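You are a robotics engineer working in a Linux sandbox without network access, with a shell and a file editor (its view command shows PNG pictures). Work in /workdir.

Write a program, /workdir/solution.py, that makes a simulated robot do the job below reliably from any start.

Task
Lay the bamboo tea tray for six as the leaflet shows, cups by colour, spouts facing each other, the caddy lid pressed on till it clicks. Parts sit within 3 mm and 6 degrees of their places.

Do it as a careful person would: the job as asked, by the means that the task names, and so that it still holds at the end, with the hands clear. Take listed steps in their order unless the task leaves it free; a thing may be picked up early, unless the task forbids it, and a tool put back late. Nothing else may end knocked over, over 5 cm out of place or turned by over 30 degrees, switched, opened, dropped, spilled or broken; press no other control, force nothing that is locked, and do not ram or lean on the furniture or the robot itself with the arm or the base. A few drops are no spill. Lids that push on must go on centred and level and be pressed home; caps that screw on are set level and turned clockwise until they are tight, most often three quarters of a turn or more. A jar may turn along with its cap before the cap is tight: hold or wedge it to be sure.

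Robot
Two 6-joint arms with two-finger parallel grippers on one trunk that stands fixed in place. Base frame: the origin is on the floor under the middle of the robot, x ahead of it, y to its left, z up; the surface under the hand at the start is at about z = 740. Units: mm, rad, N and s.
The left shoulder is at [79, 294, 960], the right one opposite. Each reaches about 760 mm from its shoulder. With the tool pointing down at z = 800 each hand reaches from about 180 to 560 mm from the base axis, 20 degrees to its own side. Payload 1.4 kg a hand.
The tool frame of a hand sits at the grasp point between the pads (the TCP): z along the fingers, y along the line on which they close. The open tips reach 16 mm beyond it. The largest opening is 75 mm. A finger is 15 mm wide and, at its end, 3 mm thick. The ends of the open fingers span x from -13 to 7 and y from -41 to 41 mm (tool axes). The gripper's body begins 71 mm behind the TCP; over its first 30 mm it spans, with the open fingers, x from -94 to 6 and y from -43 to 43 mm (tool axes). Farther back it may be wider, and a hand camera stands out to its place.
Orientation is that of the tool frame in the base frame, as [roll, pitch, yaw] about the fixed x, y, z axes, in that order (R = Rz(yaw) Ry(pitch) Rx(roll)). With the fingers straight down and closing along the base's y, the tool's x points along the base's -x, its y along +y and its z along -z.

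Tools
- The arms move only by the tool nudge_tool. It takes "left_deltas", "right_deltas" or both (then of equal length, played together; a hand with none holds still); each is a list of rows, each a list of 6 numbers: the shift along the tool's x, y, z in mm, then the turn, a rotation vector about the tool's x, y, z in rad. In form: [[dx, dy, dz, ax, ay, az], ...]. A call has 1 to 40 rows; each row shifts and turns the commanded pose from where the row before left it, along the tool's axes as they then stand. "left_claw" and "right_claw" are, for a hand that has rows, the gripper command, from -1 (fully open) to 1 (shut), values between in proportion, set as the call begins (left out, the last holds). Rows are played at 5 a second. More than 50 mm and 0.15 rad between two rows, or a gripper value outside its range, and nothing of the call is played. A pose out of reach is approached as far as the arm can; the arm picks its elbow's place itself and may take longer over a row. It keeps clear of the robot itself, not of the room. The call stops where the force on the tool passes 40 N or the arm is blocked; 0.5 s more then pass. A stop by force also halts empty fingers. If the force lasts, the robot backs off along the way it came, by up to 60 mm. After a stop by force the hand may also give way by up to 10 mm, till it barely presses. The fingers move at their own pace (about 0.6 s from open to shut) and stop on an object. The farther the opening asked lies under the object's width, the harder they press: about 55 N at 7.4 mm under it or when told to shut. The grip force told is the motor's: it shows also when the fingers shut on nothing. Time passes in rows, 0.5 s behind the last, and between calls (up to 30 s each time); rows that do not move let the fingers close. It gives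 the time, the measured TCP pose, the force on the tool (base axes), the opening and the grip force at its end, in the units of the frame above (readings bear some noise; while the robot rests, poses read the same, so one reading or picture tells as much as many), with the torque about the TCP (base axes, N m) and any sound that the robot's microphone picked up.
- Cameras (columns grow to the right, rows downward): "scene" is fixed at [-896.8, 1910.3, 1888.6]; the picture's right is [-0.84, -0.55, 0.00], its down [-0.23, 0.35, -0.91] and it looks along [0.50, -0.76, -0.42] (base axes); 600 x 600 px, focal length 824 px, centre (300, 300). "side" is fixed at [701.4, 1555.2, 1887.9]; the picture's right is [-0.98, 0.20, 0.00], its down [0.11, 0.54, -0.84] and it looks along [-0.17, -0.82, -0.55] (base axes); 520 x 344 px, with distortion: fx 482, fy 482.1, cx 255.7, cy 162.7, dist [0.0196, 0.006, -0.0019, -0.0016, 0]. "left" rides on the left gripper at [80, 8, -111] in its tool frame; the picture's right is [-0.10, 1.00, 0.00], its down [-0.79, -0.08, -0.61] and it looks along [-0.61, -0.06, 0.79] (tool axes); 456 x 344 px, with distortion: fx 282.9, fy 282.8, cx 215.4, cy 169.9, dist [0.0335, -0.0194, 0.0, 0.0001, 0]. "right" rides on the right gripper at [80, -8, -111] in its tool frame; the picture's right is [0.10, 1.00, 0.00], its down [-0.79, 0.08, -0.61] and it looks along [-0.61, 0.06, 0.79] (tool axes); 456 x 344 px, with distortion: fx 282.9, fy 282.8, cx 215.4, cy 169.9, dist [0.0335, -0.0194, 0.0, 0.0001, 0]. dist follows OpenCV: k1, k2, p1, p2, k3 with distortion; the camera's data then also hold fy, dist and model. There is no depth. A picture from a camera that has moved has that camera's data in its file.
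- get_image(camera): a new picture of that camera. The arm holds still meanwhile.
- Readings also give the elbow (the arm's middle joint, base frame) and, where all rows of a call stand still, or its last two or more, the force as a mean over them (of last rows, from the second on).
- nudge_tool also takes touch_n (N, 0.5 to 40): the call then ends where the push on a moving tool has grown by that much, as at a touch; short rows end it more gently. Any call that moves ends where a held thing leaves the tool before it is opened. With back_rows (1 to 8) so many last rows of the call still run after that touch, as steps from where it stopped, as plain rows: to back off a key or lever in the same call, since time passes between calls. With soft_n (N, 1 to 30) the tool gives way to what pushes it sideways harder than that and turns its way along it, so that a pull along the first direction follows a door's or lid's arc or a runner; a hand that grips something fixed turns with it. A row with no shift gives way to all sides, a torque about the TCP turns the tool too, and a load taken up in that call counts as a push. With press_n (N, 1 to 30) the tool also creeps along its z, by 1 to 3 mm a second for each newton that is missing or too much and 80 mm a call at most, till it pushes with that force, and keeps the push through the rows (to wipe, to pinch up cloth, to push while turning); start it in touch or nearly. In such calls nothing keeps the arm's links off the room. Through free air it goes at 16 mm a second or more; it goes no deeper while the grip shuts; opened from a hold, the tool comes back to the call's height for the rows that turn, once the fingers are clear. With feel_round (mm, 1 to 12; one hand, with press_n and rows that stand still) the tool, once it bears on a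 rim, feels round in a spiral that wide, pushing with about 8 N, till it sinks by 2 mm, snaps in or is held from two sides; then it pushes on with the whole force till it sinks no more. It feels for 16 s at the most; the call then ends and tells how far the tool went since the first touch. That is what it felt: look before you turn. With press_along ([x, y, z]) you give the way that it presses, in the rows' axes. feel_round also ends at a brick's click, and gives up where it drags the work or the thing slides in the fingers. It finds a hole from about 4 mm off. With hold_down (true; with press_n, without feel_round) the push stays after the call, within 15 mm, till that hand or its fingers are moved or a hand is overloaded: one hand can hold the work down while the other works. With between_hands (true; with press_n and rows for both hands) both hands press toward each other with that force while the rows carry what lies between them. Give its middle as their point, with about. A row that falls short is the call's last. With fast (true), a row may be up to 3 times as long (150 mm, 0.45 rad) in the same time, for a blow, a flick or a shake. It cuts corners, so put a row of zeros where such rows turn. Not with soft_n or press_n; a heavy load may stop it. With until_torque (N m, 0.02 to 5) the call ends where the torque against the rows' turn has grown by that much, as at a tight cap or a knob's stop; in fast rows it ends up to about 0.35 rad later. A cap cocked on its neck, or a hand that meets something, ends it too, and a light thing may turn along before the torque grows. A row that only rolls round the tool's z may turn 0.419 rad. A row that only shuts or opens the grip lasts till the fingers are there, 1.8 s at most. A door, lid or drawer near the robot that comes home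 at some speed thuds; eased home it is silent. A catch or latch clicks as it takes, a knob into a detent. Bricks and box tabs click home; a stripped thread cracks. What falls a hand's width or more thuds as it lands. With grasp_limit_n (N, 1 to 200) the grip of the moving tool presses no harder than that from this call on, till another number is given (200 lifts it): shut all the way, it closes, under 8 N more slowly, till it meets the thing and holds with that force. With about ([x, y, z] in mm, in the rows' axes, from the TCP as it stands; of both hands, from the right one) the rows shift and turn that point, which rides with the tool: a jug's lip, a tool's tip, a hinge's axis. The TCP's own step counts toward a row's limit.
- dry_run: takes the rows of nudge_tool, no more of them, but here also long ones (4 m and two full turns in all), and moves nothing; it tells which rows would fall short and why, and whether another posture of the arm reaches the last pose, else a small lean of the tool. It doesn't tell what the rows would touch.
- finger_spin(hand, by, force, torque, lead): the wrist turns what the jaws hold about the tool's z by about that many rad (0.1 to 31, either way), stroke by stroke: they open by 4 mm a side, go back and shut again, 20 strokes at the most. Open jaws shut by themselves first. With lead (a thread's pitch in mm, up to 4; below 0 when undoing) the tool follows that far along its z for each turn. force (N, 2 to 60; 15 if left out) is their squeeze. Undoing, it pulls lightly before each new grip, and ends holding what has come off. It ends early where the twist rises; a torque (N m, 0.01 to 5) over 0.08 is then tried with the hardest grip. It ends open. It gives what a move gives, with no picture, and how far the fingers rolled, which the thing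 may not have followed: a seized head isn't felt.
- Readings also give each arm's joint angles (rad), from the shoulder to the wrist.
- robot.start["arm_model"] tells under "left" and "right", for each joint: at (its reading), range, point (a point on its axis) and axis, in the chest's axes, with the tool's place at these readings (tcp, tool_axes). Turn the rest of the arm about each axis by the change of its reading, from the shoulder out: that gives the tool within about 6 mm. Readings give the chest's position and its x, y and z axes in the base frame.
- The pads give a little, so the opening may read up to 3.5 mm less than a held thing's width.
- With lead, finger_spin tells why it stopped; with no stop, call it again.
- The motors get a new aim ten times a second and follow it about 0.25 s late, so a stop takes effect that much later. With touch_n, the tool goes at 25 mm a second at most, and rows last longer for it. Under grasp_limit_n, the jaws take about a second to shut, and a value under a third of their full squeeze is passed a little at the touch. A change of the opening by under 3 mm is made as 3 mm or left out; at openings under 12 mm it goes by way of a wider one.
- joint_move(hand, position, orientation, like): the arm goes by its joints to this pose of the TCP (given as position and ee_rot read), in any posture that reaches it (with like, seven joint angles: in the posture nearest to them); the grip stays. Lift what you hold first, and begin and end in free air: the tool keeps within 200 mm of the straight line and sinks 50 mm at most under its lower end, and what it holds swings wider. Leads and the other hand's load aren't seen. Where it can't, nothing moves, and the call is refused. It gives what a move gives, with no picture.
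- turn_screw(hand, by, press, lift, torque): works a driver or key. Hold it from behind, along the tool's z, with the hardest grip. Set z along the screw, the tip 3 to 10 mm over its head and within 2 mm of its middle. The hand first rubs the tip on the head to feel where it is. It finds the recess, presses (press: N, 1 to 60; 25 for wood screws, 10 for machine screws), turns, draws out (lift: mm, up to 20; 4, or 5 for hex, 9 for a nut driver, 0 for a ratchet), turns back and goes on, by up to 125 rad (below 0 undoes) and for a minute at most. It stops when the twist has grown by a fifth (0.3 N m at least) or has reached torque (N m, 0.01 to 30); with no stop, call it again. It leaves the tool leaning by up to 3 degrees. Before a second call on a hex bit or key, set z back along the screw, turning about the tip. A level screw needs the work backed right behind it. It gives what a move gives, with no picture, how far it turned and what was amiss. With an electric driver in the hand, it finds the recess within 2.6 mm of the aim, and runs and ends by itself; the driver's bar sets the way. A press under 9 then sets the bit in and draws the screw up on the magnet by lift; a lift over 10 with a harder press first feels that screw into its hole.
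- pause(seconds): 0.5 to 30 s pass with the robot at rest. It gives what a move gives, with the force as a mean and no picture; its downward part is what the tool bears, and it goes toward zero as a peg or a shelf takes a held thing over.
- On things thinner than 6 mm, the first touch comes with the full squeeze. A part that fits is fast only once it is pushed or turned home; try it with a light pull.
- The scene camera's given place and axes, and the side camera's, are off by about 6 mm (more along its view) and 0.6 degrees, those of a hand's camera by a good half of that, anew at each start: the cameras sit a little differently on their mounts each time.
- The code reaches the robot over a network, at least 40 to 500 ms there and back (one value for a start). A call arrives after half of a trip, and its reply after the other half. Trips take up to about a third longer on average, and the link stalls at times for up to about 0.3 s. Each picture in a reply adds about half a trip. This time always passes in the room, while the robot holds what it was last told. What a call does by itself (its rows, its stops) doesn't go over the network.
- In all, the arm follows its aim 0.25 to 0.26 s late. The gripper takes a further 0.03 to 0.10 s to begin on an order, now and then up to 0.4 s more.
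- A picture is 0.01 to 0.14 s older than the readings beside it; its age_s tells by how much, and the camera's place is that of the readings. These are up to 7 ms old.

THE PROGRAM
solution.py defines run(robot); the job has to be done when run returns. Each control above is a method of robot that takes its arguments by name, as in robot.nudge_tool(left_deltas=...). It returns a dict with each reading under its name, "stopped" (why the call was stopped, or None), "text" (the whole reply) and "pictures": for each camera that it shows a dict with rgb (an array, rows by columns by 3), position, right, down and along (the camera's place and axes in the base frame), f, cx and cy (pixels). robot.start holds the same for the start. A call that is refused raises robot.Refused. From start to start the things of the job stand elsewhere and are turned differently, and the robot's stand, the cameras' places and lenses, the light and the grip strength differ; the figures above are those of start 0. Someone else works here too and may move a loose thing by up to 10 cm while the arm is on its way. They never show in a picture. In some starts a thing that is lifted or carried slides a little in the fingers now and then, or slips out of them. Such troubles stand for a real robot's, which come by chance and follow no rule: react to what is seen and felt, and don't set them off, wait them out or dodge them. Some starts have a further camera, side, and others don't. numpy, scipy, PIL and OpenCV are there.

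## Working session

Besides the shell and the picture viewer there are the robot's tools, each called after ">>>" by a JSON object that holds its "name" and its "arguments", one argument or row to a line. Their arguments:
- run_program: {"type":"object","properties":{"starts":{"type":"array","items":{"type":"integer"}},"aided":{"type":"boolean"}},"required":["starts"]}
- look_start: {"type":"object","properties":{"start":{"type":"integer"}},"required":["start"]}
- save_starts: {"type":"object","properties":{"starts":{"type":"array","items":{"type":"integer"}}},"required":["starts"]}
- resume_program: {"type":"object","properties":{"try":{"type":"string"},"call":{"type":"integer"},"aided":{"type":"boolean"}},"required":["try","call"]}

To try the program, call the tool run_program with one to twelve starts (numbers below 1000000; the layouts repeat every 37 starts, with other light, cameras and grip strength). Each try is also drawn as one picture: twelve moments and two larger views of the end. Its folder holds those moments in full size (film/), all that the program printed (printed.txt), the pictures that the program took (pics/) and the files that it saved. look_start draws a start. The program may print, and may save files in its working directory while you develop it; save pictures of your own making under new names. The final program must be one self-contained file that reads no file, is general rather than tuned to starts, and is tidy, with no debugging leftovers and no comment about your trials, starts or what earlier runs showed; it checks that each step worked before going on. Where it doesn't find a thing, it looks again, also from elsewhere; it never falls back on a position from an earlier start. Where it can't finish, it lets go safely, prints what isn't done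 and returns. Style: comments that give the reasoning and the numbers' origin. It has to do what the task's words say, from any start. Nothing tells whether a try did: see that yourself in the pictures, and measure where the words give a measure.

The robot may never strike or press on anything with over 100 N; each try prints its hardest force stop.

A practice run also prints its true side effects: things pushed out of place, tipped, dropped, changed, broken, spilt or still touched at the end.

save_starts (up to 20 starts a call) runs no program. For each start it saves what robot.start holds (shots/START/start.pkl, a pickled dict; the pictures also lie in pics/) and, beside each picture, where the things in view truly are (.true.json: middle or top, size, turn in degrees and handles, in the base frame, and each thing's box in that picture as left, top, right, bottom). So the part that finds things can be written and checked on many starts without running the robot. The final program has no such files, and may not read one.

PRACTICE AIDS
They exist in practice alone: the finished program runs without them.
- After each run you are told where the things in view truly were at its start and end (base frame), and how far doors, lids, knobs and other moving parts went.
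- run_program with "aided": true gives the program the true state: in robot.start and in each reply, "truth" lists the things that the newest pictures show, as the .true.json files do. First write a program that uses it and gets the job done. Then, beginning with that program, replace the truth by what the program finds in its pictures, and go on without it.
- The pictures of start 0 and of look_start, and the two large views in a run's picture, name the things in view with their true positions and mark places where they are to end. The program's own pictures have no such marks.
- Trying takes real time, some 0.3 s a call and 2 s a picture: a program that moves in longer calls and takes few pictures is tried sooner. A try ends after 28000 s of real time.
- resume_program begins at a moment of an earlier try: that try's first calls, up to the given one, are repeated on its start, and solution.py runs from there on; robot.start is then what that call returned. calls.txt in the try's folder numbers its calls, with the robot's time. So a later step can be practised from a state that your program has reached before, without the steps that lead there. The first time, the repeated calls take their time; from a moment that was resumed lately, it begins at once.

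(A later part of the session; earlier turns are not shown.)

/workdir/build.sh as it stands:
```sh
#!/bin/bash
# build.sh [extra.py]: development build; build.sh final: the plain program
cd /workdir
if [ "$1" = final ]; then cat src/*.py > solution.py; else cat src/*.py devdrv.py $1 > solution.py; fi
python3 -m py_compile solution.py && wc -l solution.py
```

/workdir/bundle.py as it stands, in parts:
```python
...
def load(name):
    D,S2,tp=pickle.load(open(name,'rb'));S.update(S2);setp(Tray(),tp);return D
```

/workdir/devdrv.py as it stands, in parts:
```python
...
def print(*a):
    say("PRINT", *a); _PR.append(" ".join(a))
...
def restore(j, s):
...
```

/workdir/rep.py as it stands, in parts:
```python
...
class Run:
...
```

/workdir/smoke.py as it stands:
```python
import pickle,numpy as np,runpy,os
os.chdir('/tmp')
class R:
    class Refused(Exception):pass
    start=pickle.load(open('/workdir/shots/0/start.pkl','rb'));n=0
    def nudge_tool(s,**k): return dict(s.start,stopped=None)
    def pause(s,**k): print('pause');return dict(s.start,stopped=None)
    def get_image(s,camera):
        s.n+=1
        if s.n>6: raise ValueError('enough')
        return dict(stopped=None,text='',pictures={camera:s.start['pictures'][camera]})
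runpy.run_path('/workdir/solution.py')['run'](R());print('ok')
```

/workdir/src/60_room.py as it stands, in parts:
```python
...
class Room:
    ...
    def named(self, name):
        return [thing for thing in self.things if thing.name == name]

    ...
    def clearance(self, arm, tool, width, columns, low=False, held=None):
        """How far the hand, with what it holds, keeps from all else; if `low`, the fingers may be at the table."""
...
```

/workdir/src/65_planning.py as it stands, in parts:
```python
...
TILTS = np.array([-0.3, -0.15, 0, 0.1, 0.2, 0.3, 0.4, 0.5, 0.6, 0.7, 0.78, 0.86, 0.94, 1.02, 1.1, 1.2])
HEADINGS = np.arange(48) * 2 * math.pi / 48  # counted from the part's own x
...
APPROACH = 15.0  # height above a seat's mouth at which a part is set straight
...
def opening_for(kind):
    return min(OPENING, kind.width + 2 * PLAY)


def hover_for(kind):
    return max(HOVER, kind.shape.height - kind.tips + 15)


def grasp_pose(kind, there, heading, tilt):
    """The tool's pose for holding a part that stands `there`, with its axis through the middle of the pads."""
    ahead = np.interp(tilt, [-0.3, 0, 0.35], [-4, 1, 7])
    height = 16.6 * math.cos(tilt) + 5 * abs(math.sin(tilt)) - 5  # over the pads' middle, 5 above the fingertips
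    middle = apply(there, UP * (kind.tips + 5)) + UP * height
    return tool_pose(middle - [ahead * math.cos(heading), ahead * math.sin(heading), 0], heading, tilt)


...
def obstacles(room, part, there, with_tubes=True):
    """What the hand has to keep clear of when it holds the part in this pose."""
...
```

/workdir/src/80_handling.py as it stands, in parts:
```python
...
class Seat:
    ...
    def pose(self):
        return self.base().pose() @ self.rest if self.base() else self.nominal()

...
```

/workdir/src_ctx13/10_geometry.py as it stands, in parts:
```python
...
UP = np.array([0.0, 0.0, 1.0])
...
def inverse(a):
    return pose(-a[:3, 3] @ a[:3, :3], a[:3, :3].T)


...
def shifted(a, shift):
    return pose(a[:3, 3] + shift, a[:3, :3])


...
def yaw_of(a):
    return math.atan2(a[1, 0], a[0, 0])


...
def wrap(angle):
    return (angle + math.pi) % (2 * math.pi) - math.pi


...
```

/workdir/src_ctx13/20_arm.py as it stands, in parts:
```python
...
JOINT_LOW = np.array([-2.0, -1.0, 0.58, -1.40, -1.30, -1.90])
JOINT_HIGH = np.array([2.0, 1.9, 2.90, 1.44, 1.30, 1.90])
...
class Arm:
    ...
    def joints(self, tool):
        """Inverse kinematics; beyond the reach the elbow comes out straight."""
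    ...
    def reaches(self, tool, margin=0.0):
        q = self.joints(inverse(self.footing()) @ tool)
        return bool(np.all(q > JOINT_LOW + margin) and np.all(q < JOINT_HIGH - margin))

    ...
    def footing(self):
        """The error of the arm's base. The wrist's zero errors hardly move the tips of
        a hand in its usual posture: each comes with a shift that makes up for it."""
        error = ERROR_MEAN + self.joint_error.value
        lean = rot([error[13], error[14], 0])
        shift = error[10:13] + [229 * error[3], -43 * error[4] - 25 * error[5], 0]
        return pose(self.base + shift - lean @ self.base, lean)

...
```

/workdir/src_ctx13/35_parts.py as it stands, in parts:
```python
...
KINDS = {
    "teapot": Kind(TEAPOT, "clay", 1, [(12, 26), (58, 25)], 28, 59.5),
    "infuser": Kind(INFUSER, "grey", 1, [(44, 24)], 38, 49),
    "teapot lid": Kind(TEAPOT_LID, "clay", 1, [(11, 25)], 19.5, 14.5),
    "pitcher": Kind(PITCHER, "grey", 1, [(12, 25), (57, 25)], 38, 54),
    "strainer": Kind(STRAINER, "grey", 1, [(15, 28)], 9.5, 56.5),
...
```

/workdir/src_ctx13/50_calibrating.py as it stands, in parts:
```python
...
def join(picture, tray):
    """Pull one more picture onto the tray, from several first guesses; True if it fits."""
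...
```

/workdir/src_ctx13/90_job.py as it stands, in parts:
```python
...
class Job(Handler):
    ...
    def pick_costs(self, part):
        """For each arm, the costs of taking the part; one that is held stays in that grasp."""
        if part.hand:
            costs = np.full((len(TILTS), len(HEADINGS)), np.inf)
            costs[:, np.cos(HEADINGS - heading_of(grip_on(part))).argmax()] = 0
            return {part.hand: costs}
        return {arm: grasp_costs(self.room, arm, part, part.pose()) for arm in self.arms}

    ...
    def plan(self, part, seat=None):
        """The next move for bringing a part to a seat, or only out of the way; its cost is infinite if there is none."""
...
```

>>> {"name": "resume_program", "arguments": {
  "try": "031_start38",
  "call": 143
}}

```text
start 38: the program ran to its end; ended at 458 s after 69 calls; force stops 0; side effects: none; picture: runs/033_start38/film.png
truly, at the start (base frame, mm): bamboo tea tray middle [375.0, -55.0, 759.0], turned -90.0 degrees; cup stand middle [257.0, 140.0, 748.0], turned -86.0 degrees; green tea cup middle [300.0, -342.0, 758.0], turned 6.0 degrees; cup stand middle [259.0, -262.0, 748.0], turned -102.0 degrees; white tea cup middle [338.0, 241.0, 758.0], turned -71.0 degrees; cup stand middle [356.0, 151.0, 748.0], turned -81.0 degrees; blue tea cup middle [427.0, -345.0, 758.0], turned -88.0 degrees; cup stand middle [401.0, -266.0, 748.0], turned -108.0 degrees; blue tea cup middle [419.0, 245.0, 758.0], turned -96.0 degrees; cup stand middle [486.0, 352.0, 748.0], turned 5.0 degrees; green tea cup middle [194.0, -343.0, 758.0], turned -81.0 degrees; cup stand middle [485.0, -455.0, 748.0], turned 123.0 degrees; white tea cup middle [242.0, 238.0, 758.0], turned -112.0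 degrees; clay teapot middle [681.0, 243.0, 771.0], turned -163.0 degrees; tea infuser middle [266.0, 324.0, 762.0], turned 128.0 degrees; teapot lid middle [477.0, 149.0, 755.0], turned 47.0 degrees
truly, at the end (base frame, mm): bamboo tea tray middle [375.0, -55.0, 759.0], turned -90.0 degrees; cup stand middle [257.0, 140.0, 748.0], turned -86.0 degrees; green tea cup middle [300.0, -342.0, 758.0], turned 6.0 degrees; cup stand middle [259.0, -262.0, 748.0], turned -102.0 degrees; white tea cup middle [338.0, 241.0, 758.0], turned -71.0 degrees; cup stand middle [355.0, 151.0, 748.0], turned -82.0 degrees; cup stand middle [401.0, -266.0, 748.0], turned -108.0 degrees; blue tea cup middle [419.0, 245.0, 758.0], turned -96.0 degrees; cup stand middle [486.0, 352.0, 748.0], turned 5.0 degrees; green tea cup middle [194.0, -343.0, 758.0], turned -81.0 degrees; cup stand middle [485.0, -455.0, 748.0], turned 123.0 degrees; white tea cup middle [242.0, 238.0, 758.0], turned -112.0 degrees; clay teapot middle [458.0, 32.0, 787.0], turned -91.0 degrees; tea infuser middle [427.0, 120.0, 762.0], turned 92.0 degrees; teapot lid middle [479.0, 149.0, 755.0], turned 47.0 degrees; tea pitcher middle [458.0, -91.0, 785.0], turned -90.0 degrees
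t=458 troubles -1 []
```

```bash
cd /workdir; grep -v "move\|PAUSE" runs/033_start38/dev.txt | cut -c1-170
```

```text
 307.3 #145   look tool[0.2 0.1 0.5] tray 0/0 
 310.4 #147   look tool[ 0.6  0.3 -0. ] tray 30/41 
 316.4 #151   look tool[-2.3  1.2 -0.9] tray 0/0 
 316.4 #151 EXAMINED strainer True [ 302.3 -442.4  734.1] -> [ 302.3 -442.1  760.2] lean 178
 316.4 #151 PLAN infuser [404.3 119.4 759.4]  None cost inf   RIGHTING
 316.4 #151 PLAN strainer [ 302.3 -442.1  760.2]  right cost 16.3 tilt 0.86  RIGHTING
 322.6 #155   look tool[-3.3  0.1 -0.1] focus[ 2.4 -1.4 -0.1] sup 41/87 tray 0/0 
 332.5 #160   lower -0.5
 333.9 #161   grip 0 -> 56.0 force [0.3 0.3 1.3]
 335.9 #162 PLAN strainer [ 306.2 -443.8  806.9] held right cost 7.1  via [ 318.2 -102.2  762. ] lean -1.55 
 375.8 #166   look tool[-1.1 -4.2 -0.7] held[ 2.1  0.1 -0.9][-0.1  0.1  0. ] sup 56/82 tray 91/128 
 380.4 #169   lower -0.3
 381.5 #170   lower 4.4
 382.3 #171   grip 68 -> 68.0 force [-0.8 -0.7  0.2]
 389.5 #174   look tool[1.2 3.1 1.4] tray 272/366 
 392.9 #176   look tool[ 0.4 -0.3  0. ] tray 228/327 
 397.6 #178   look tool[ 0.2 -0.8  0. ] tray 251/348 
 402.9 #180   look tool[-0.6 -0.2  0.7] tray 233/336 
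 406.2 #182   look tool[ 0.2 -0.4 -0.6] tray 204/286 
 410.9 #184   look tool[-0.  -1.3 -0.2] tray 256/349 
 410.9 #184 EXAMINED strainer True [300.  -76.5 762. ] -> [300.  -76.2 762. ] lean 0
 410.9 #184 EXAMINED strainer True [313.9 -96.4 792.4] -> [300.  -76.2 762. ] lean 0
 410.9 #184 PLAN strainer [300.  -76.2 762. ]  right cost 0.2 tilt 0.10  
 417.2 #186   look tool[-0.6 -1.  -0.2] focus[ 0.3  0.7 -0.3] sup 83/106 tray 163/223 
 429.7 #192   lower -0.8
 431.1 #193   grip 0 -> 56.8 force [1.1 0.7 2.4]
 437.0 #196   look tool[ 0.1 -0.5 -0.3] held[-0.7 -0.3 -1.8][ 0.5  0.5 -0. ] sup 84/97 | over seat(rad,tan,z)[ 0.6  1.9 36.9] lean 0.9 tray 118/162 
 437.0 #196   line up [-0.4  0.8  0. ] q [ 53.4  81.4 109.1 112.6   0.6 -31.6]
 439.2 #198   look tool[ 0.1 -0.4  0.1] held[ 0.2 -0.2 -0.2][ 0.3  0.1 -0. ] sup 86/97 | over seat(rad,tan,z)[-0.6  1.  14. ] lean 0.7 tray 145/192 
 442.6 #200   look tool[-0.2  0.3 -0. ] held[ 0.1 -0.1 -0.2][ 0.3  0.  -0. ] sup 85/98 | over seat(rad,tan,z)[-0.4  1.5  4.4] lean 0.6 tray 146/195 
 447.4 #204   lower 2.2
 447.4 #205   look tool[-0.3 -0.   0.2] held[-0.2  0.1  0.2][-0.1 -0.1  0. ] sup 78/98 | over seat(rad,tan,z)[-0.9  1.  -5.2] lean 0.6 tray 157/213 
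 448.9 #206   grip 69 -> 68.8 force [-0.6 -0.7  1.1]
 451.0 #208   look tool[ 0.4  0.2 -1. ] focus[ 0.6 -1.5 -2.8] sup 90/111 tray 138/181 
 451.0 #208 SITS strainer True [ 0.  -0.4 -0.7] nominal 1.4 lean 0.2  hops 1 dips 1
 454.1 #210   look tool[-0.5  0.6  0.4] tray 146/204 
 457.5 #212   look tool[ 0.6 -0.6  0.6] tray 202/262 
```

View /workdir/runs/033_start38/film.png

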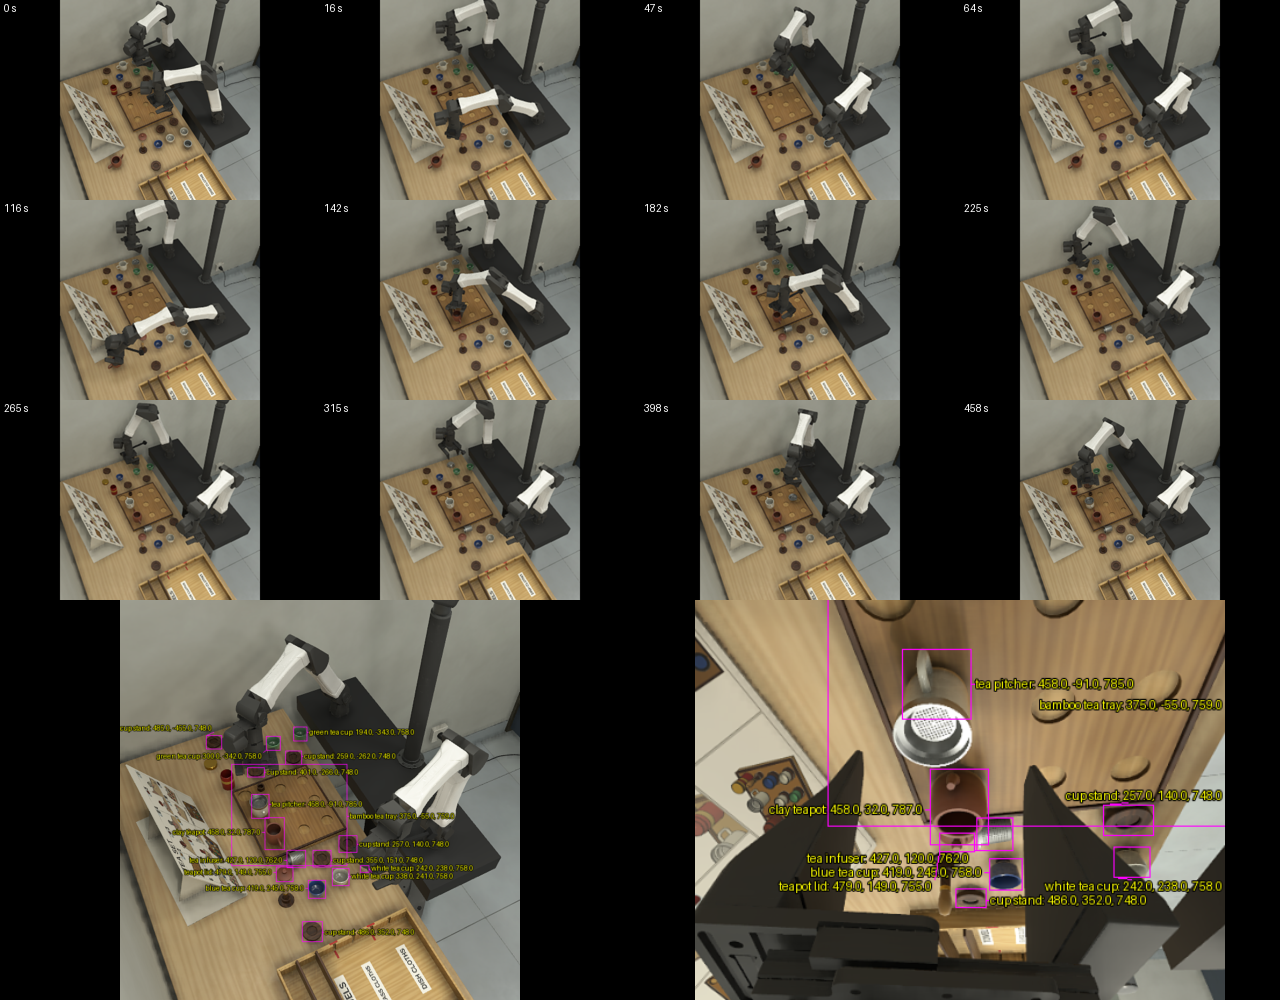

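```bash
cd /workdir; awk 'length>122{print FILENAME": "FNR": "$0}' src/*.py; ./build.sh; python3 smoke.py | tail -1
```

```text
src/40_seeing.py: 72:         self.free[x * (columns - self.centre[0]) / self.focal[0] + y * (rows - self.centre[1]) / self.focal[1] + z < 0] = 0
src/55_finding.py: 231:              for lean, steps in ((0, 1), (1.5, 24), (0.3, 6), (0.8, 12), (math.pi, 1), (2.3, 12)) for step in range(steps)]
src/60_room.py: 48:             template = np.float32(2 * strip) - ((x < 22) & (y < self.LEAFLET + 30) & ((grid @ rot([0, 0, yaw])).T[0] < 20))
src/80_handling.py: 160:         scene, lean = [thing for thing in self.room.things if thing is not part], 0.005 * part.shape.height / part.shape.radius
src/80_handling.py: 161:         standing = Thing(part.name, part.shape, upright(place, yaw_of(part.pose())), (play / 2, play / 2, 0.8, lean, lean, 0.03))
2627 solution.py
ok
```

>>> {"name": "run_program", "arguments": {
  "starts": [41,44,47,49,51,54]
}}

```text
start 41: the program ran to its end; ended at 1424 s after 725 calls; force stops 0; side effects: none; picture: runs/034_start41/film.png
truly, at the start (base frame, mm): bamboo tea tray middle [460.0, 6.0, 759.0], turned -94.0 degrees; cup stand middle [284.0, 236.0, 748.0], turned -166.0 degrees; green tea cup middle [415.0, -394.0, 758.0], turned -7.0 degrees; cup stand middle [291.0, -240.0, 748.0], turned -168.0 degrees; white tea cup middle [378.0, 316.0, 758.0], turned -81.0 degrees; cup stand middle [428.0, 225.0, 748.0], turned -79.0 degrees; blue tea cup middle [455.0, -313.0, 758.0], turned -86.0 degrees; cup stand middle [392.0, -224.0, 748.0], turned -92.0 degrees; blue tea cup middle [499.0, 396.0, 758.0], turned 74.0 degrees; cup stand middle [697.0, 321.0, 748.0], turned 49.0 degrees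; green tea cup middle [325.0, -321.0, 758.0], turned -93.0 degrees; cup stand middle [473.0, -231.0, 748.0], turned -97.0 degrees; white tea cup middle [287.0, 310.0, 758.0], turned -91.0 degrees; clay teapot middle [366.0, 409.0, 771.0], turned -10.0 degrees; tea infuser middle [455.0, 303.0, 762.0], turned -81.0 degrees; teapot lid middle [552.0, 240.0, 755.0], turned -89.0 degrees
truly, at the end (base frame, mm): bamboo tea tray middle [460.0, 6.0, 759.0], turned -94.0 degrees; cup stand middle [369.0, 104.0, 764.0], turned -134.0 degrees; green tea cup middle [453.0, 100.0, 786.0], turned 43.0 degrees; cup stand middle [357.0, -80.0, 764.0], turned 165.0 degrees; white tea cup middle [447.0, 6.0, 786.0], turned -123.0 degrees; cup stand middle [452.0, 100.0, 764.0], turned -90.0 degrees; blue tea cup middle [440.0, -86.0, 786.0], turned -108.0 degrees; cup stand middle [446.0, 6.0, 764.0], turned -42.0 degrees; blue tea cup middle [369.0, 104.0, 786.0], turned 30.0 degrees; cup stand middle [440.0, -85.0, 764.0], turned -7.0 degrees; green tea cup middle [365.0, 13.0, 786.0], turned -59.0 degrees; cup stand middle [364.0, 13.0, 764.0], turned -94.0 degrees; white tea cup middle [358.0, -81.0, 786.0], turned 174.0 degrees; clay teapot middle [548.0, 86.0, 787.0], turned -94.0 degrees; tea infuser middle [548.0, 84.0, 798.0], turned -130.0 degrees; teapot lid middle [548.0, 84.0, 829.0], turned -117.0 degrees
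t=1424 troubles 1 ['The tray is laid.']

start 44: the program ran to its end; ended at 1351 s after 737 calls; force stops 0; side effects: none; picture: runs/034_start44/film.png
truly, at the start (base frame, mm): bamboo tea tray middle [425.0, -5.0, 759.0], turned -90.0 degrees; cup stand middle [305.0, 210.0, 748.0], turned 10.0 degrees; green tea cup middle [443.0, -279.0, 758.0], turned -80.0 degrees; cup stand middle [367.0, -216.0, 748.0], turned -88.0 degrees; white tea cup middle [412.0, 286.0, 758.0], turned -91.0 degrees; cup stand middle [387.0, 190.0, 748.0], turned -87.0 degrees; blue tea cup middle [590.0, -271.0, 758.0], turned -3.0 degrees; cup stand middle [471.0, -202.0, 748.0], turned -81.0 degrees; blue tea cup middle [483.0, 295.0, 758.0], turned -90.0 degrees; cup stand middle [693.0, 272.0, 748.0], turned -9.0 degrees; green tea cup middle [339.0, -294.0, 758.0], turned -75.0 degrees; cup stand middle [550.0, -399.0, 748.0], turned 108.0 degrees; white tea cup middle [301.0, 293.0, 758.0], turned -76.0 degrees; clay teapot middle [523.0, 374.0, 771.0], turned -1.0 degrees; tea infuser middle [291.0, 408.0, 762.0], turned -23.0 degrees; teapot lid middle [528.0, 207.0, 755.0], turned -93.0 degrees
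truly, at the end (base frame, mm): bamboo tea tray middle [425.0, -5.0, 759.0], turned -90.0 degrees; cup stand middle [327.0, 86.0, 764.0], turned 24.0 degrees; green tea cup middle [412.0, 89.0, 786.0], turned -43.0 degrees; cup stand middle [328.0, -5.0, 764.0], turned -75.0 degrees; white tea cup middle [329.0, -99.0, 786.0], turned -137.0 degrees; cup stand middle [411.0, 88.0, 764.0], turned -76.0 degrees; blue tea cup middle [412.0, -98.0, 786.0], turned -3.0 degrees; cup stand middle [328.0, -98.0, 764.0], turned -8.0 degrees; blue tea cup middle [328.0, 87.0, 786.0], turned -128.0 degrees; cup stand middle [411.0, -98.0, 764.0], turned -63.0 degrees; green tea cup middle [328.0, -4.0, 786.0], turned -30.0 degrees; cup stand middle [410.0, -6.0, 764.0], turned 152.0 degrees; white tea cup middle [410.0, -6.0, 786.0], turned -107.0 degrees; clay teapot middle [507.0, 82.0, 787.0], turned -94.0 degrees; tea infuser middle [507.0, 78.0, 798.0], turned -94.0 degrees; teapot lid middle [507.0, 78.0, 829.0], turned -109.0 degrees
t=1351 troubles 2 ['The tray is laid.']

start 47: the program ran to its end; ended at 1356 s after 791 calls; force stops 0; side effects: none; picture: runs/034_start47/film.png
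truly, at the start (base frame, mm): bamboo tea tray middle [445.0, 7.0, 759.0], turned -92.0 degrees; cup stand middle [246.0, 121.0, 748.0], turned -171.0 degrees; green tea cup middle [385.0, -301.0, 758.0], turned -90.0 degrees; cup stand middle [316.0, -221.0, 748.0], turned 84.0 degrees; white tea cup middle [388.0, 290.0, 758.0], turned -124.0 degrees; cup stand middle [399.0, 206.0, 748.0], turned -86.0 degrees; blue tea cup middle [476.0, -265.0, 758.0], turned 105.0 degrees; cup stand middle [397.0, -219.0, 748.0], turned -85.0 degrees; blue tea cup middle [487.0, 267.0, 758.0], turned 81.0 degrees; cup stand middle [624.0, 384.0, 748.0], turned 35.0 degrees; green tea cup middle [314.0, -298.0, 758.0], turned -95.0 degrees; cup stand middle [564.0, -379.0, 748.0], turned 139.0 degrees; white tea cup middle [280.0, 306.0, 758.0], turned -124.0 degrees; clay teapot middle [416.0, 387.0, 771.0], turned 4.0 degrees; tea infuser middle [293.0, 404.0, 762.0], turned -97.0 degrees; teapot lid middle [565.0, 222.0, 755.0], turned -114.0 degrees
truly, at the end (base frame, mm): bamboo tea tray middle [445.0, 7.0, 759.0], turned -92.0 degrees; cup stand middle [351.0, 101.0, 764.0], turned -151.0 degrees; green tea cup middle [435.0, 99.0, 786.0], turned -40.0 degrees; cup stand middle [346.0, -83.0, 764.0], turned 66.0 degrees; white tea cup middle [430.0, 5.0, 786.0], turned -153.0 degrees; cup stand middle [430.0, 6.0, 764.0], turned -50.0 degrees; blue tea cup middle [426.0, -85.0, 786.0], turned 80.0 degrees; cup stand middle [348.0, 9.0, 764.0], turned -88.0 degrees; blue tea cup middle [351.0, 102.0, 786.0], turned 64.0 degrees; cup stand middle [434.0, 99.0, 764.0], turned 2.0 degrees; green tea cup middle [349.0, 9.0, 786.0], turned -52.0 degrees; cup stand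 middle [427.0, -86.0, 764.0], turned 121.0 degrees; white tea cup middle [346.0, -84.0, 786.0], turned -171.0 degrees; clay teapot middle [529.0, 89.0, 787.0], turned -92.0 degrees; tea infuser middle [528.0, 87.0, 798.0], turned 142.0 degrees; teapot lid middle [529.0, 87.0, 829.0], turned -147.0 degrees
t=1356 troubles 1 ['The tray is laid.']

start 49: the program ran to its end; ended at 1430 s after 724 calls; force stops 0; side effects: none; picture: runs/034_start49/film.png
truly, at the start (base frame, mm): bamboo tea tray middle [475.0, -55.0, 759.0], turned -90.0 degrees; cup stand middle [595.0, 150.0, 748.0], turned 68.0 degrees; green tea cup middle [445.0, -380.0, 758.0], turned 96.0 degrees; cup stand middle [365.0, -260.0, 748.0], turned -95.0 degrees; white tea cup middle [454.0, 240.0, 758.0], turned -84.0 degrees; cup stand middle [488.0, 167.0, 748.0], turned -89.0 degrees; blue tea cup middle [519.0, -365.0, 758.0], turned -77.0 degrees; cup stand middle [453.0, -261.0, 748.0], turned -88.0 degrees; blue tea cup middle [664.0, 309.0, 758.0], turned -12.0 degrees; cup stand middle [528.0, 251.0, 748.0], turned -99.0 degrees; green tea cup middle [368.0, -354.0, 758.0], turned -90.0 degrees; cup stand middle [534.0, -267.0, 748.0], turned -109.0 degrees; white tea cup middle [344.0, 172.0, 758.0], turned 177.0 degrees; clay teapot middle [443.0, 336.0, 771.0], turned 7.0 degrees; tea infuser middle [323.0, 249.0, 762.0], turned 128.0 degrees; teapot lid middle [754.0, 234.0, 755.0], turned -17.0 degrees
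truly, at the end (base frame, mm): bamboo tea tray middle [475.0, -55.0, 759.0], turned -90.0 degrees; cup stand middle [460.0, -56.0, 764.0], turned 53.0 degrees; green tea cup middle [461.0, 38.0, 786.0], turned 141.0 degrees; cup stand middle [460.0, -147.0, 764.0], turned -125.0 degrees; white tea cup middle [460.0, -56.0, 786.0], turned -120.0 degrees; cup stand middle [460.0, 37.0, 764.0], turned -76.0 degrees; blue tea cup middle [461.0, -147.0, 786.0], turned -92.0 degrees; cup stand middle [379.0, -147.0, 764.0], turned -73.0 degrees; blue tea cup middle [379.0, 35.0, 786.0], turned -51.0 degrees; cup stand middle [379.0, 36.0, 764.0], turned -114.0 degrees; green tea cup middle [379.0, -55.0, 786.0], turned -45.0 degrees; cup stand middle [378.0, -55.0, 764.0], turned -72.0 degrees; white tea cup middle [380.0, -147.0, 786.0], turned 145.0 degrees; clay teapot middle [558.0, 31.0, 787.0], turned -90.0 degrees; tea infuser middle [558.0, 29.0, 798.0], turned 136.0 degrees; teapot lid middle [754.0, 234.0, 755.0], turned -17.0 degrees
t=1429 troubles 0 ['Not done: teapot lid.']

start 51: the program ran to its end; ended at 1269 s after 735 calls; force stops 0; side effects: none; picture: runs/034_start51/film.png
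truly, at the start (base frame, mm): bamboo tea tray middle [400.0, 10.0, 759.0], turned -89.0 degrees; cup stand middle [316.0, 229.0, 748.0], turned -81.0 degrees; green tea cup middle [347.0, -340.0, 758.0], turned -1.0 degrees; cup stand middle [320.0, -196.0, 748.0], turned -83.0 degrees; white tea cup middle [398.0, 300.0, 758.0], turned -78.0 degrees; cup stand middle [402.0, 214.0, 748.0], turned -86.0 degrees; blue tea cup middle [474.0, -283.0, 758.0], turned -143.0 degrees; cup stand middle [441.0, -193.0, 748.0], turned -98.0 degrees; blue tea cup middle [609.0, 377.0, 758.0], turned 142.0 degrees; cup stand middle [483.0, 207.0, 748.0], turned -90.0 degrees; green tea cup middle [245.0, -294.0, 758.0], turned 30.0 degrees; cup stand middle [393.0, -425.0, 748.0], turned 50.0 degrees; white tea cup middle [285.0, 312.0, 758.0], turned -107.0 degrees; clay teapot middle [384.0, 400.0, 771.0], turned -5.0 degrees; tea infuser middle [270.0, 408.0, 762.0], turned -110.0 degrees; teapot lid middle [587.0, 238.0, 755.0], turned -130.0 degrees
truly, at the end (base frame, mm): bamboo tea tray middle [400.0, 10.0, 759.0], turned -89.0 degrees; cup stand middle [384.0, 102.0, 764.0], turned -65.0 degrees; green tea cup middle [385.0, 102.0, 786.0], turned 52.0 degrees; cup stand middle [303.0, 8.0, 764.0], turned -103.0 degrees; white tea cup middle [386.0, 9.0, 786.0], turned -114.0 degrees; cup stand middle [386.0, 9.0, 764.0], turned -78.0 degrees; blue tea cup middle [303.0, 101.0, 786.0], turned -90.0 degrees; cup stand middle [304.0, -84.0, 764.0], turned -60.0 degrees; blue tea cup middle [387.0, -83.0, 786.0], turned 83.0 degrees; cup stand middle [302.0, 101.0, 764.0], turned -165.0 degrees; green tea cup middle [304.0, 9.0, 786.0], turned 37.0 degrees; cup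 stand middle [387.0, -83.0, 764.0], turned 134.0 degrees; white tea cup middle [305.0, -84.0, 786.0], turned -159.0 degrees; clay teapot middle [482.0, 98.0, 787.0], turned -91.0 degrees; tea infuser middle [482.0, 96.0, 798.0], turned 178.0 degrees; teapot lid middle [481.0, 95.0, 829.0], turned -175.0 degrees
t=1269 troubles 2 ['The tray is laid.']

start 54: the program ran to its end; ended at 1554 s after 823 calls; force stops 0; side effects: none; picture: runs/034_start54/film.png
truly, at the start (base frame, mm): bamboo tea tray middle [492.0, -109.0, 759.0], turned -89.0 degrees; cup stand middle [335.0, 136.0, 748.0], turned -93.0 degrees; green tea cup middle [467.0, -404.0, 758.0], turned -90.0 degrees; cup stand middle [358.0, -325.0, 748.0], turned 89.0 degrees; white tea cup middle [433.0, 185.0, 758.0], turned -22.0 degrees; cup stand middle [474.0, 95.0, 748.0], turned -73.0 degrees; blue tea cup middle [548.0, -448.0, 758.0], turned -80.0 degrees; cup stand middle [440.0, -315.0, 748.0], turned -84.0 degrees; blue tea cup middle [521.0, 181.0, 758.0], turned 15.0 degrees; cup stand middle [627.0, 298.0, 748.0], turned -76.0 degrees; green tea cup middle [378.0, -415.0, 758.0], turned 93.0 degrees; cup stand middle [693.0, -531.0, 748.0], turned -9.0 degrees; white tea cup middle [350.0, 233.0, 758.0], turned 102.0 degrees; clay teapot middle [475.0, 290.0, 771.0], turned 15.0 degrees; tea infuser middle [343.0, 315.0, 762.0], turned -109.0 degrees; teapot lid middle [604.0, 115.0, 755.0], turned -75.0 degrees
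truly, at the end (base frame, mm): bamboo tea tray middle [492.0, -109.0, 759.0], turned -89.0 degrees; cup stand middle [477.0, -110.0, 764.0], turned -144.0 degrees; green tea cup middle [394.0, -110.0, 786.0], turned -59.0 degrees; cup stand middle [395.0, -111.0, 764.0], turned 105.0 degrees; white tea cup middle [477.0, -111.0, 786.0], turned -42.0 degrees; cup stand middle [393.0, -19.0, 764.0], turned -47.0 degrees; blue tea cup middle [548.0, -448.0, 758.0], turned -80.0 degrees; cup stand middle [396.0, -203.0, 764.0], turned -84.0 degrees; blue tea cup middle [393.0, -20.0, 786.0], turned -15.0 degrees; cup stand middle [476.0, -17.0, 764.0], turned -129.0 degrees; green tea cup middle [477.0, -17.0, 786.0], turned 139.0 degrees; cup stand middle [693.0, -531.0, 748.0], turned -9.0 degrees; white tea cup middle [396.0, -203.0, 786.0], turned 32.0 degrees; clay teapot middle [572.0, -22.0, 787.0], turned -87.0 degrees; tea infuser middle [573.0, -24.0, 798.0], turned 161.0 degrees; teapot lid middle [572.0, -24.0, 829.0], turned -101.0 degrees
t=1554 troubles 2 ['Not done: stand, blue cup.']
```

```bash
cd /workdir; for s in 49 54; do echo == $s; grep -E "SURVEY|PRINT|SEARCH|EXAMINED|cost inf|via" runs/034_start$s/dev.txt | cut -c1-160 | head -40; done; for s in 41 44 47 51; do echo == $s;  grep -E "SURVEY|PRINT|SEARCH|cost inf" runs/034_start$s/dev.txt | cut -c1-160; done; ls runs | grep -E "start(12|17)$"; ls shots | tr '\n' ' '
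```

```text
== 49
  81.4 #43 SURVEY True ({}, array([475. , -54.7]), -90)
 291.6 #152 PLAN teapot lid [754.9 233.5 739.9]  None cost inf   RIGHTING
 291.6 #152 PLAN pitcher [ 663.6 -478.6  740.1]  right cost 7.0 tilt 0.78 via [419.3  -8.3 761.9] lean 0.00 
 371.6 #184 EXAMINED pitcher True [421.1  -8.2 761.6] -> [419.7  -9.7 762. ] lean 0
 617.2 #329 PLAN brush [611.1 230.8 745.1]  left cost 2.0 tilt 0.40 via [419.6  -8.3 761.9] lean 0.00 
1352.9 #702 PLAN teapot lid [754.7 233.3 739.9]  None cost inf   RIGHTING
1388.1 #712 PLAN teapot lid [754.7 233.3 739.9]  None cost inf   RIGHTING
1429.4 #724 PRINT Not done: teapot lid.
== 54
  77.9 #43 SURVEY True ({}, array([ 492.3, -108.7]), -89)
 427.8 #246 PRINT Trying again, as the fingers have missed the teapot lid.
 454.9 #258 EXAMINED teapot lid True [662.2 131.5 740. ] -> [662.9 131.2 740. ] lean 0
 454.9 #258 EXAMINED teapot lid True [604.3 115.3 740.3] -> [662.9 131.2 740. ] lean 0
 715.6 #409 PLAN brush [596.  205.1 745.2]  left cost 2.1 tilt 0.40 via [435.6 -63.3 762. ] lean 0.00 
 945.5 #521 PLAN stand [ 690.  -528.9  740. ]  None cost inf   RIGHTING
1402.8 #758 PRINT Trying again, as the white cup is not where it was.
1402.8 #758 PLAN white cup [ 397.5 -204.1  832.1] held right cost 3.3 tilt -0.30 via [ 460. -340.  740.] lean 0.14 
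1448.1 #773 EXAMINED white cup True [ 460.2 -339.3  742. ] -> [ 455.2 -338.5  740. ] lean 0
1499.2 #803 PLAN stand [ 690.7 -529.8  740.1]  None cost inf   RIGHTING
1525.0 #813 PLAN stand [ 690.7 -529.8  740.1]  None cost inf   RIGHTING
1553.5 #823 PRINT Not done: stand, blue cup.
== 41
  81.1 #41 SURVEY True ({}, array([459.9,   5.6]), -94)
 780.0 #397 PRINT Trying again, as the stand is not where it was.
1423.6 #725 PRINT The tray is laid.
== 44
  75.1 #41 SURVEY True ({}, array([424.4,  -4.5]), -90)
 110.2 #43 PRINT Trying again, as the teapot is not where it was.
 122.0 #49 SEARCH teapot [525.7 374.5 739.9]
 160.6 #63 SEARCHED True {}
 669.6 #372 PRINT Trying again, as the stand slipped out of the fingers.
1350.9 #737 PRINT The tray is laid.
== 47
  73.8 #43 SURVEY True ({}, array([444.1,   5.7]), -92)
 713.3 #430 PRINT Trying again, as the brush does not go into its seat.
1355.9 #791 PRINT The tray is laid.
== 51
  77.7 #43 SURVEY True ({}, array([400.1,   9.5]), -89)
 635.1 #379 PRINT Trying again, as the stand is not where it was.
 803.8 #466 PRINT Trying again, as the teapot is not where it was.
1269.2 #735 PRINT The tray is laid.
008_start12
008_start17
028_start12
028_start17
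0 1 10 11 12 13 14 15 16 17 18 19 2 20 21 22 23 3 4 5 6 7 8 9 
```

```bash
cd /workdir; python3 - <<'E'
import json,glob
for s in (12,17):
    seen={}
    for f in glob.glob(f'shots/{s}/**/*.true.json',recursive=True):
        d=json.load(open(f)); d=d if isinstance(d,list) else d.get('things',d)
        for t in d:
            seen[(t['name'],tuple(round(x) for x in t.get('middle',t.get('top'))))]=1
    print(s,sorted(seen))
E
grep -E "PLAN (teapot lid|stand)|Not done|laid" runs/028_start12/dev.txt runs/028_start17/dev.txt | cut -c1-170
```

```text
runs/028_start12/dev.txt: 446.5 #243 PLAN teapot lid [755.1 233.8 740. ]  left cost 7.6 tilt 0.94  
runs/028_start12/dev.txt: 490.9 #260 PLAN teapot lid [752.3 226.7 740. ]  left cost 12.0 tilt 0.94  
runs/028_start12/dev.txt: 553.7 #292 PLAN teapot lid [558.8  27.1 814.1]  left cost 102.2 tilt 0.50 via [480. 320. 740.] lean 0.00 
runs/028_start12/dev.txt: 633.2 #342 PLAN teapot lid [480.1 318.  740. ]  left cost 1.3 tilt 0.50  
runs/028_start12/dev.txt: 664.6 #356 PLAN teapot lid [413.  345.5 740. ]  left cost 1.3 tilt 0.50  
runs/028_start12/dev.txt:1552.4 #767 PLAN stand [489.  167.2 740.5]  left cost 0.4 tilt 0.20  
runs/028_start12/dev.txt:2697.9 #1185 PRINT Not done: pitcher, strainer.
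runs/028_start17/dev.txt: 301.1 #149 PLAN teapot lid [605.  115.  740.1]  left cost 2.5 tilt 0.60  
runs/028_start17/dev.txt: 978.6 #427 PLAN stand [628.  299.4 740.2]  left cost 1.2 tilt 0.50  
runs/028_start17/dev.txt:1043.0 #450 PLAN stand [474.5  95.6 740.5]  left cost 0.6 tilt 0.30  
runs/028_start17/dev.txt:1087.8 #464 PLAN stand [474.3  95.7 740.4]  left cost 0.6 tilt 0.30  
runs/028_start17/dev.txt:1386.7 #597 PRINT Not done: pitcher, strainer, caddy lid, brush.Traceback (most recent call last):
  File "<stdin>", line 7, in <module>
TypeError: 'NoneType' object is not iterable
```

View /workdir/runs/034_start54/film.png

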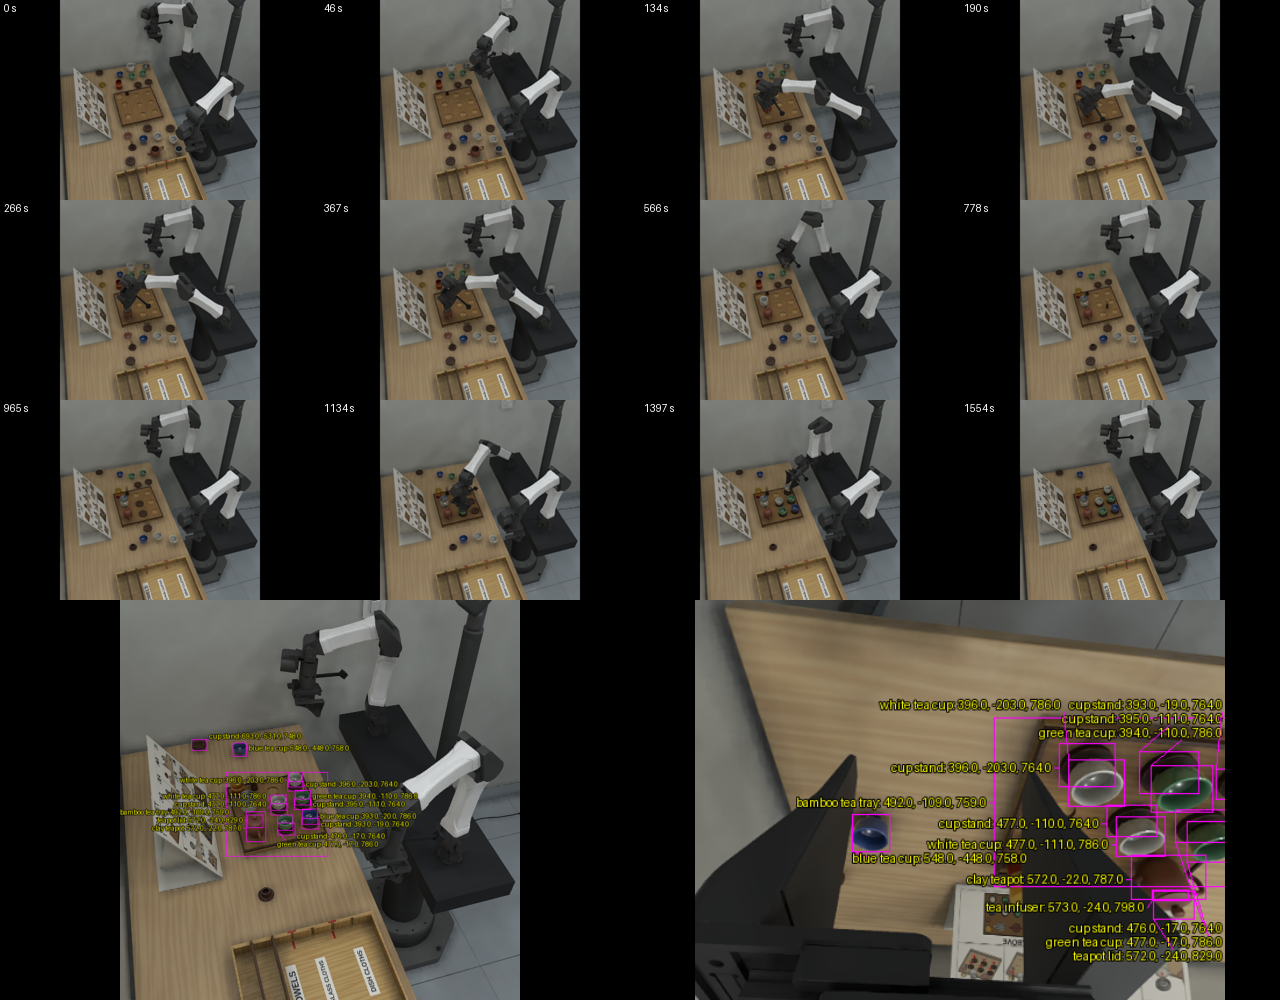

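```bash
cd /workdir; cat rep.py | tail -15; cat > t7.py <<'E'
from rep import *
import sys
def job(run,seat):
    r=Run(run); e=[e for e in r.L if e['kind']=='fill' and e['seat']==seat][0]
    class R0:
        start=pickle.load(open('shots/0/start.pkl','rb')); Refused=Exception
    j=Job(R0()); restore(j,e['before']); return j
def why(j,arm,part,there,depth=0):
    kind=KINDS[part.name];cols=obstacles(j.room,part,there)
    for tilt in TILTS:
        row=[]
        for h in HEADINGS:
            tool=grasp_pose(kind,there,h,tilt)
            q=arm.joints(inverse(arm.footing())@tool); sp=min((q-JOINT_LOW).min(),(JOINT_HIGH-q).min())
            if sp>-0.05:
                row.append('%d:sp%.2f%s g%.0f'%(np.degrees(wrap(h)),sp,'' if arm.reaches(shifted(tool,max(hover_for(kind),depth+APPROACH)*UP)) else '!H',j.room.clearance(arm,tool,opening_for(kind),cols,low=True)))
        if row: print(' ',tilt,' '.join(row[:9]))
if __name__=='__main__':
    j=job('034_start49',2);p=j.room.named('teapot lid')[0];print(p.pose()[:3,3],j.room.leaflet[:3,3],yaw_of(j.room.leaflet),j.room.right);why(j,j.arms[0],p,p.pose())
    print(j.plan(p,j.seats[2]).cost,[c.min() for c in j.pick_costs(p).values()])
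    j=job('034_start54',13);p=min(j.room.named('stand'),key=lambda t:t.pose()[1,3]);print(p.pose()[:3,3],j.room.leaflet[:3,3],yaw_of(j.room.leaflet),j.room.right);why(j,j.arms[1],p,p.pose())
    print([c.min() for c in j.pick_costs(p).values()])
E
python3 t7.py 2>&1 | cut -c1-260; grep -n "PLAN stand" runs/034_start54/dev.txt | cut -c1-140
```

```text
class Run:
    def __init__(s,name):
        s.dir=glob.glob(f'/workdir/runs/{name}')[0];s.L=pickle.load(open(s.dir+'/log.pkl','rb'))
        s.looks={e['after']['n']:e for e in s.L if e['kind']=='look' and 'after' in e}
        calls=[int(l.split()[0]) for l in open(s.dir+'/calls.txt') if 'get_image' in l]
        fs=sorted((f for f in glob.glob(s.dir+'/pics/*.json') if '/000_' not in f and 'true' not in f),key=lambda f:int(os.path.basename(f).split('_')[0]))
        s.files=dict(zip(calls,fs))
    def data(s,n):
        d=json.load(open(s.files[n]));d['rgb']=np.ascontiguousarray(cv2.imread(s.files[n][:-4]+'png')[:,:,::-1]);return d
    def job(s,n,when='after'):
        j=Job(FakeRobot());e=s.looks[n];restore(j,pickle.loads(pickle.dumps(e[when])));a=j.arms[e['arm']=='right']
        j.picture=lambda arm:Picture(arm,s.data(n));p=j.picture(a);p.slack.value=a.local_error.copy()
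        return j,a,p,(None if e['focus'] is None else j.room.things[e['focus']])
    def show(s,n,k=1.0,**kw):
        j,a,p,f=s.job(n);im=draw(p,j.room.things,j.room.things,k=k,**kw);cv2.putText(im,str(n),(4,14),0,.5,(255,255,0),1);return im
[754.87 233.49 739.93] [680. -56. 740.] 3.3306690738754696e-16 -514.0
  0.94 0:sp0.12 g-28 7:sp0.06 g-25 -22:sp-0.01!H g-7 -15:sp0.09 g-4 -7:sp0.13 g-20
  1.02 0:sp0.31 g-28 7:sp0.26 g-25 15:sp0.17 g-10 22:sp-0.01!H g-14 -29:sp0.08 g-18 -22:sp0.22 g-7 -15:sp0.29 g-5 -7:sp0.32 g-22
  1.1 0:sp0.44 g-31 7:sp0.40 g-29 15:sp0.32 g-17 22:sp0.18 g-13 -37:sp0.06 g-24 -29:sp0.25 g-19 -22:sp0.36 g-13 -15:sp0.42 g-15 -7:sp0.44 g-23
  1.2 0:sp0.55 g-32 7:sp0.51 g-32 15:sp0.44 g-27 22:sp0.33 g-27 29:sp0.14 g-27 -45:sp-0.04 g-27 -37:sp0.23 g-27 -29:sp0.38 g-27 -22:sp0.47 g-27
inf [np.float64(inf), np.float64(inf)]
[ 690.04 -528.88  740.02] [708. -96. 740.] -0.029999999999999694 -566.0
  0.86 -22:sp-0.04!H g-24 -15:sp-0.05!H g-12
  0.94 0:sp0.07 g-7 -37:sp0.09 g-25 -29:sp0.18 g-27 -22:sp0.22 g-26 -15:sp0.22 g-12 -7:sp0.17 g-5
  1.02 0:sp0.26 g-12 7:sp0.12 g-23 -45:sp0.15 g-12 -37:sp0.28 g-25 -29:sp0.35 g-27 -22:sp0.38 g-26 -15:sp0.37 g-12 -7:sp0.34 g-12
  1.1 0:sp0.38 g-24 7:sp0.27 g-24 15:sp0.08 g-42 -52:sp0.13 g-24 -45:sp0.30 g-24 -37:sp0.40 g-24 -29:sp0.46 g-26 -22:sp0.49 g-25 -15:sp0.49 g-24
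  1.2 0:sp0.49 g-38 7:sp0.39 g-38 15:sp0.24 g-42 -59:sp0.02 g-38 -52:sp0.27 g-38 -45:sp0.41 g-38 -37:sp0.51 g-38 -29:sp0.56 g-38 -22:sp0.59 g-38
[np.float64(inf), np.float64(inf)]
520: 829.6 #467 PLAN stand [628.3 299.1 740.2]  left cost 1.3 tilt 0.50  
555: 892.8 #497 PLAN stand [335.7 135.8 740.5]  right cost 0.4 tilt 0.30  
584: 945.5 #521 PLAN stand [ 690.  -528.9  740. ]  None cost inf   RIGHTING
585: 945.5 #521 PLAN stand [475.2  94.9 740.7]  left cost 0.3 tilt 0.10  
619:1010.6 #550 PLAN stand [ 358.9 -325.2  740.3]  right cost 0.3 tilt 0.10  
647:1052.9 #573 PLAN stand [ 441.9 -315.5  740.6]  right cost 0.3 tilt 0.10  
917:1499.2 #803 PLAN stand [ 690.7 -529.8  740.1]  None cost inf   RIGHTING
927:1525.0 #813 PLAN stand [ 690.7 -529.8  740.1]  None cost inf   RIGHTING
```

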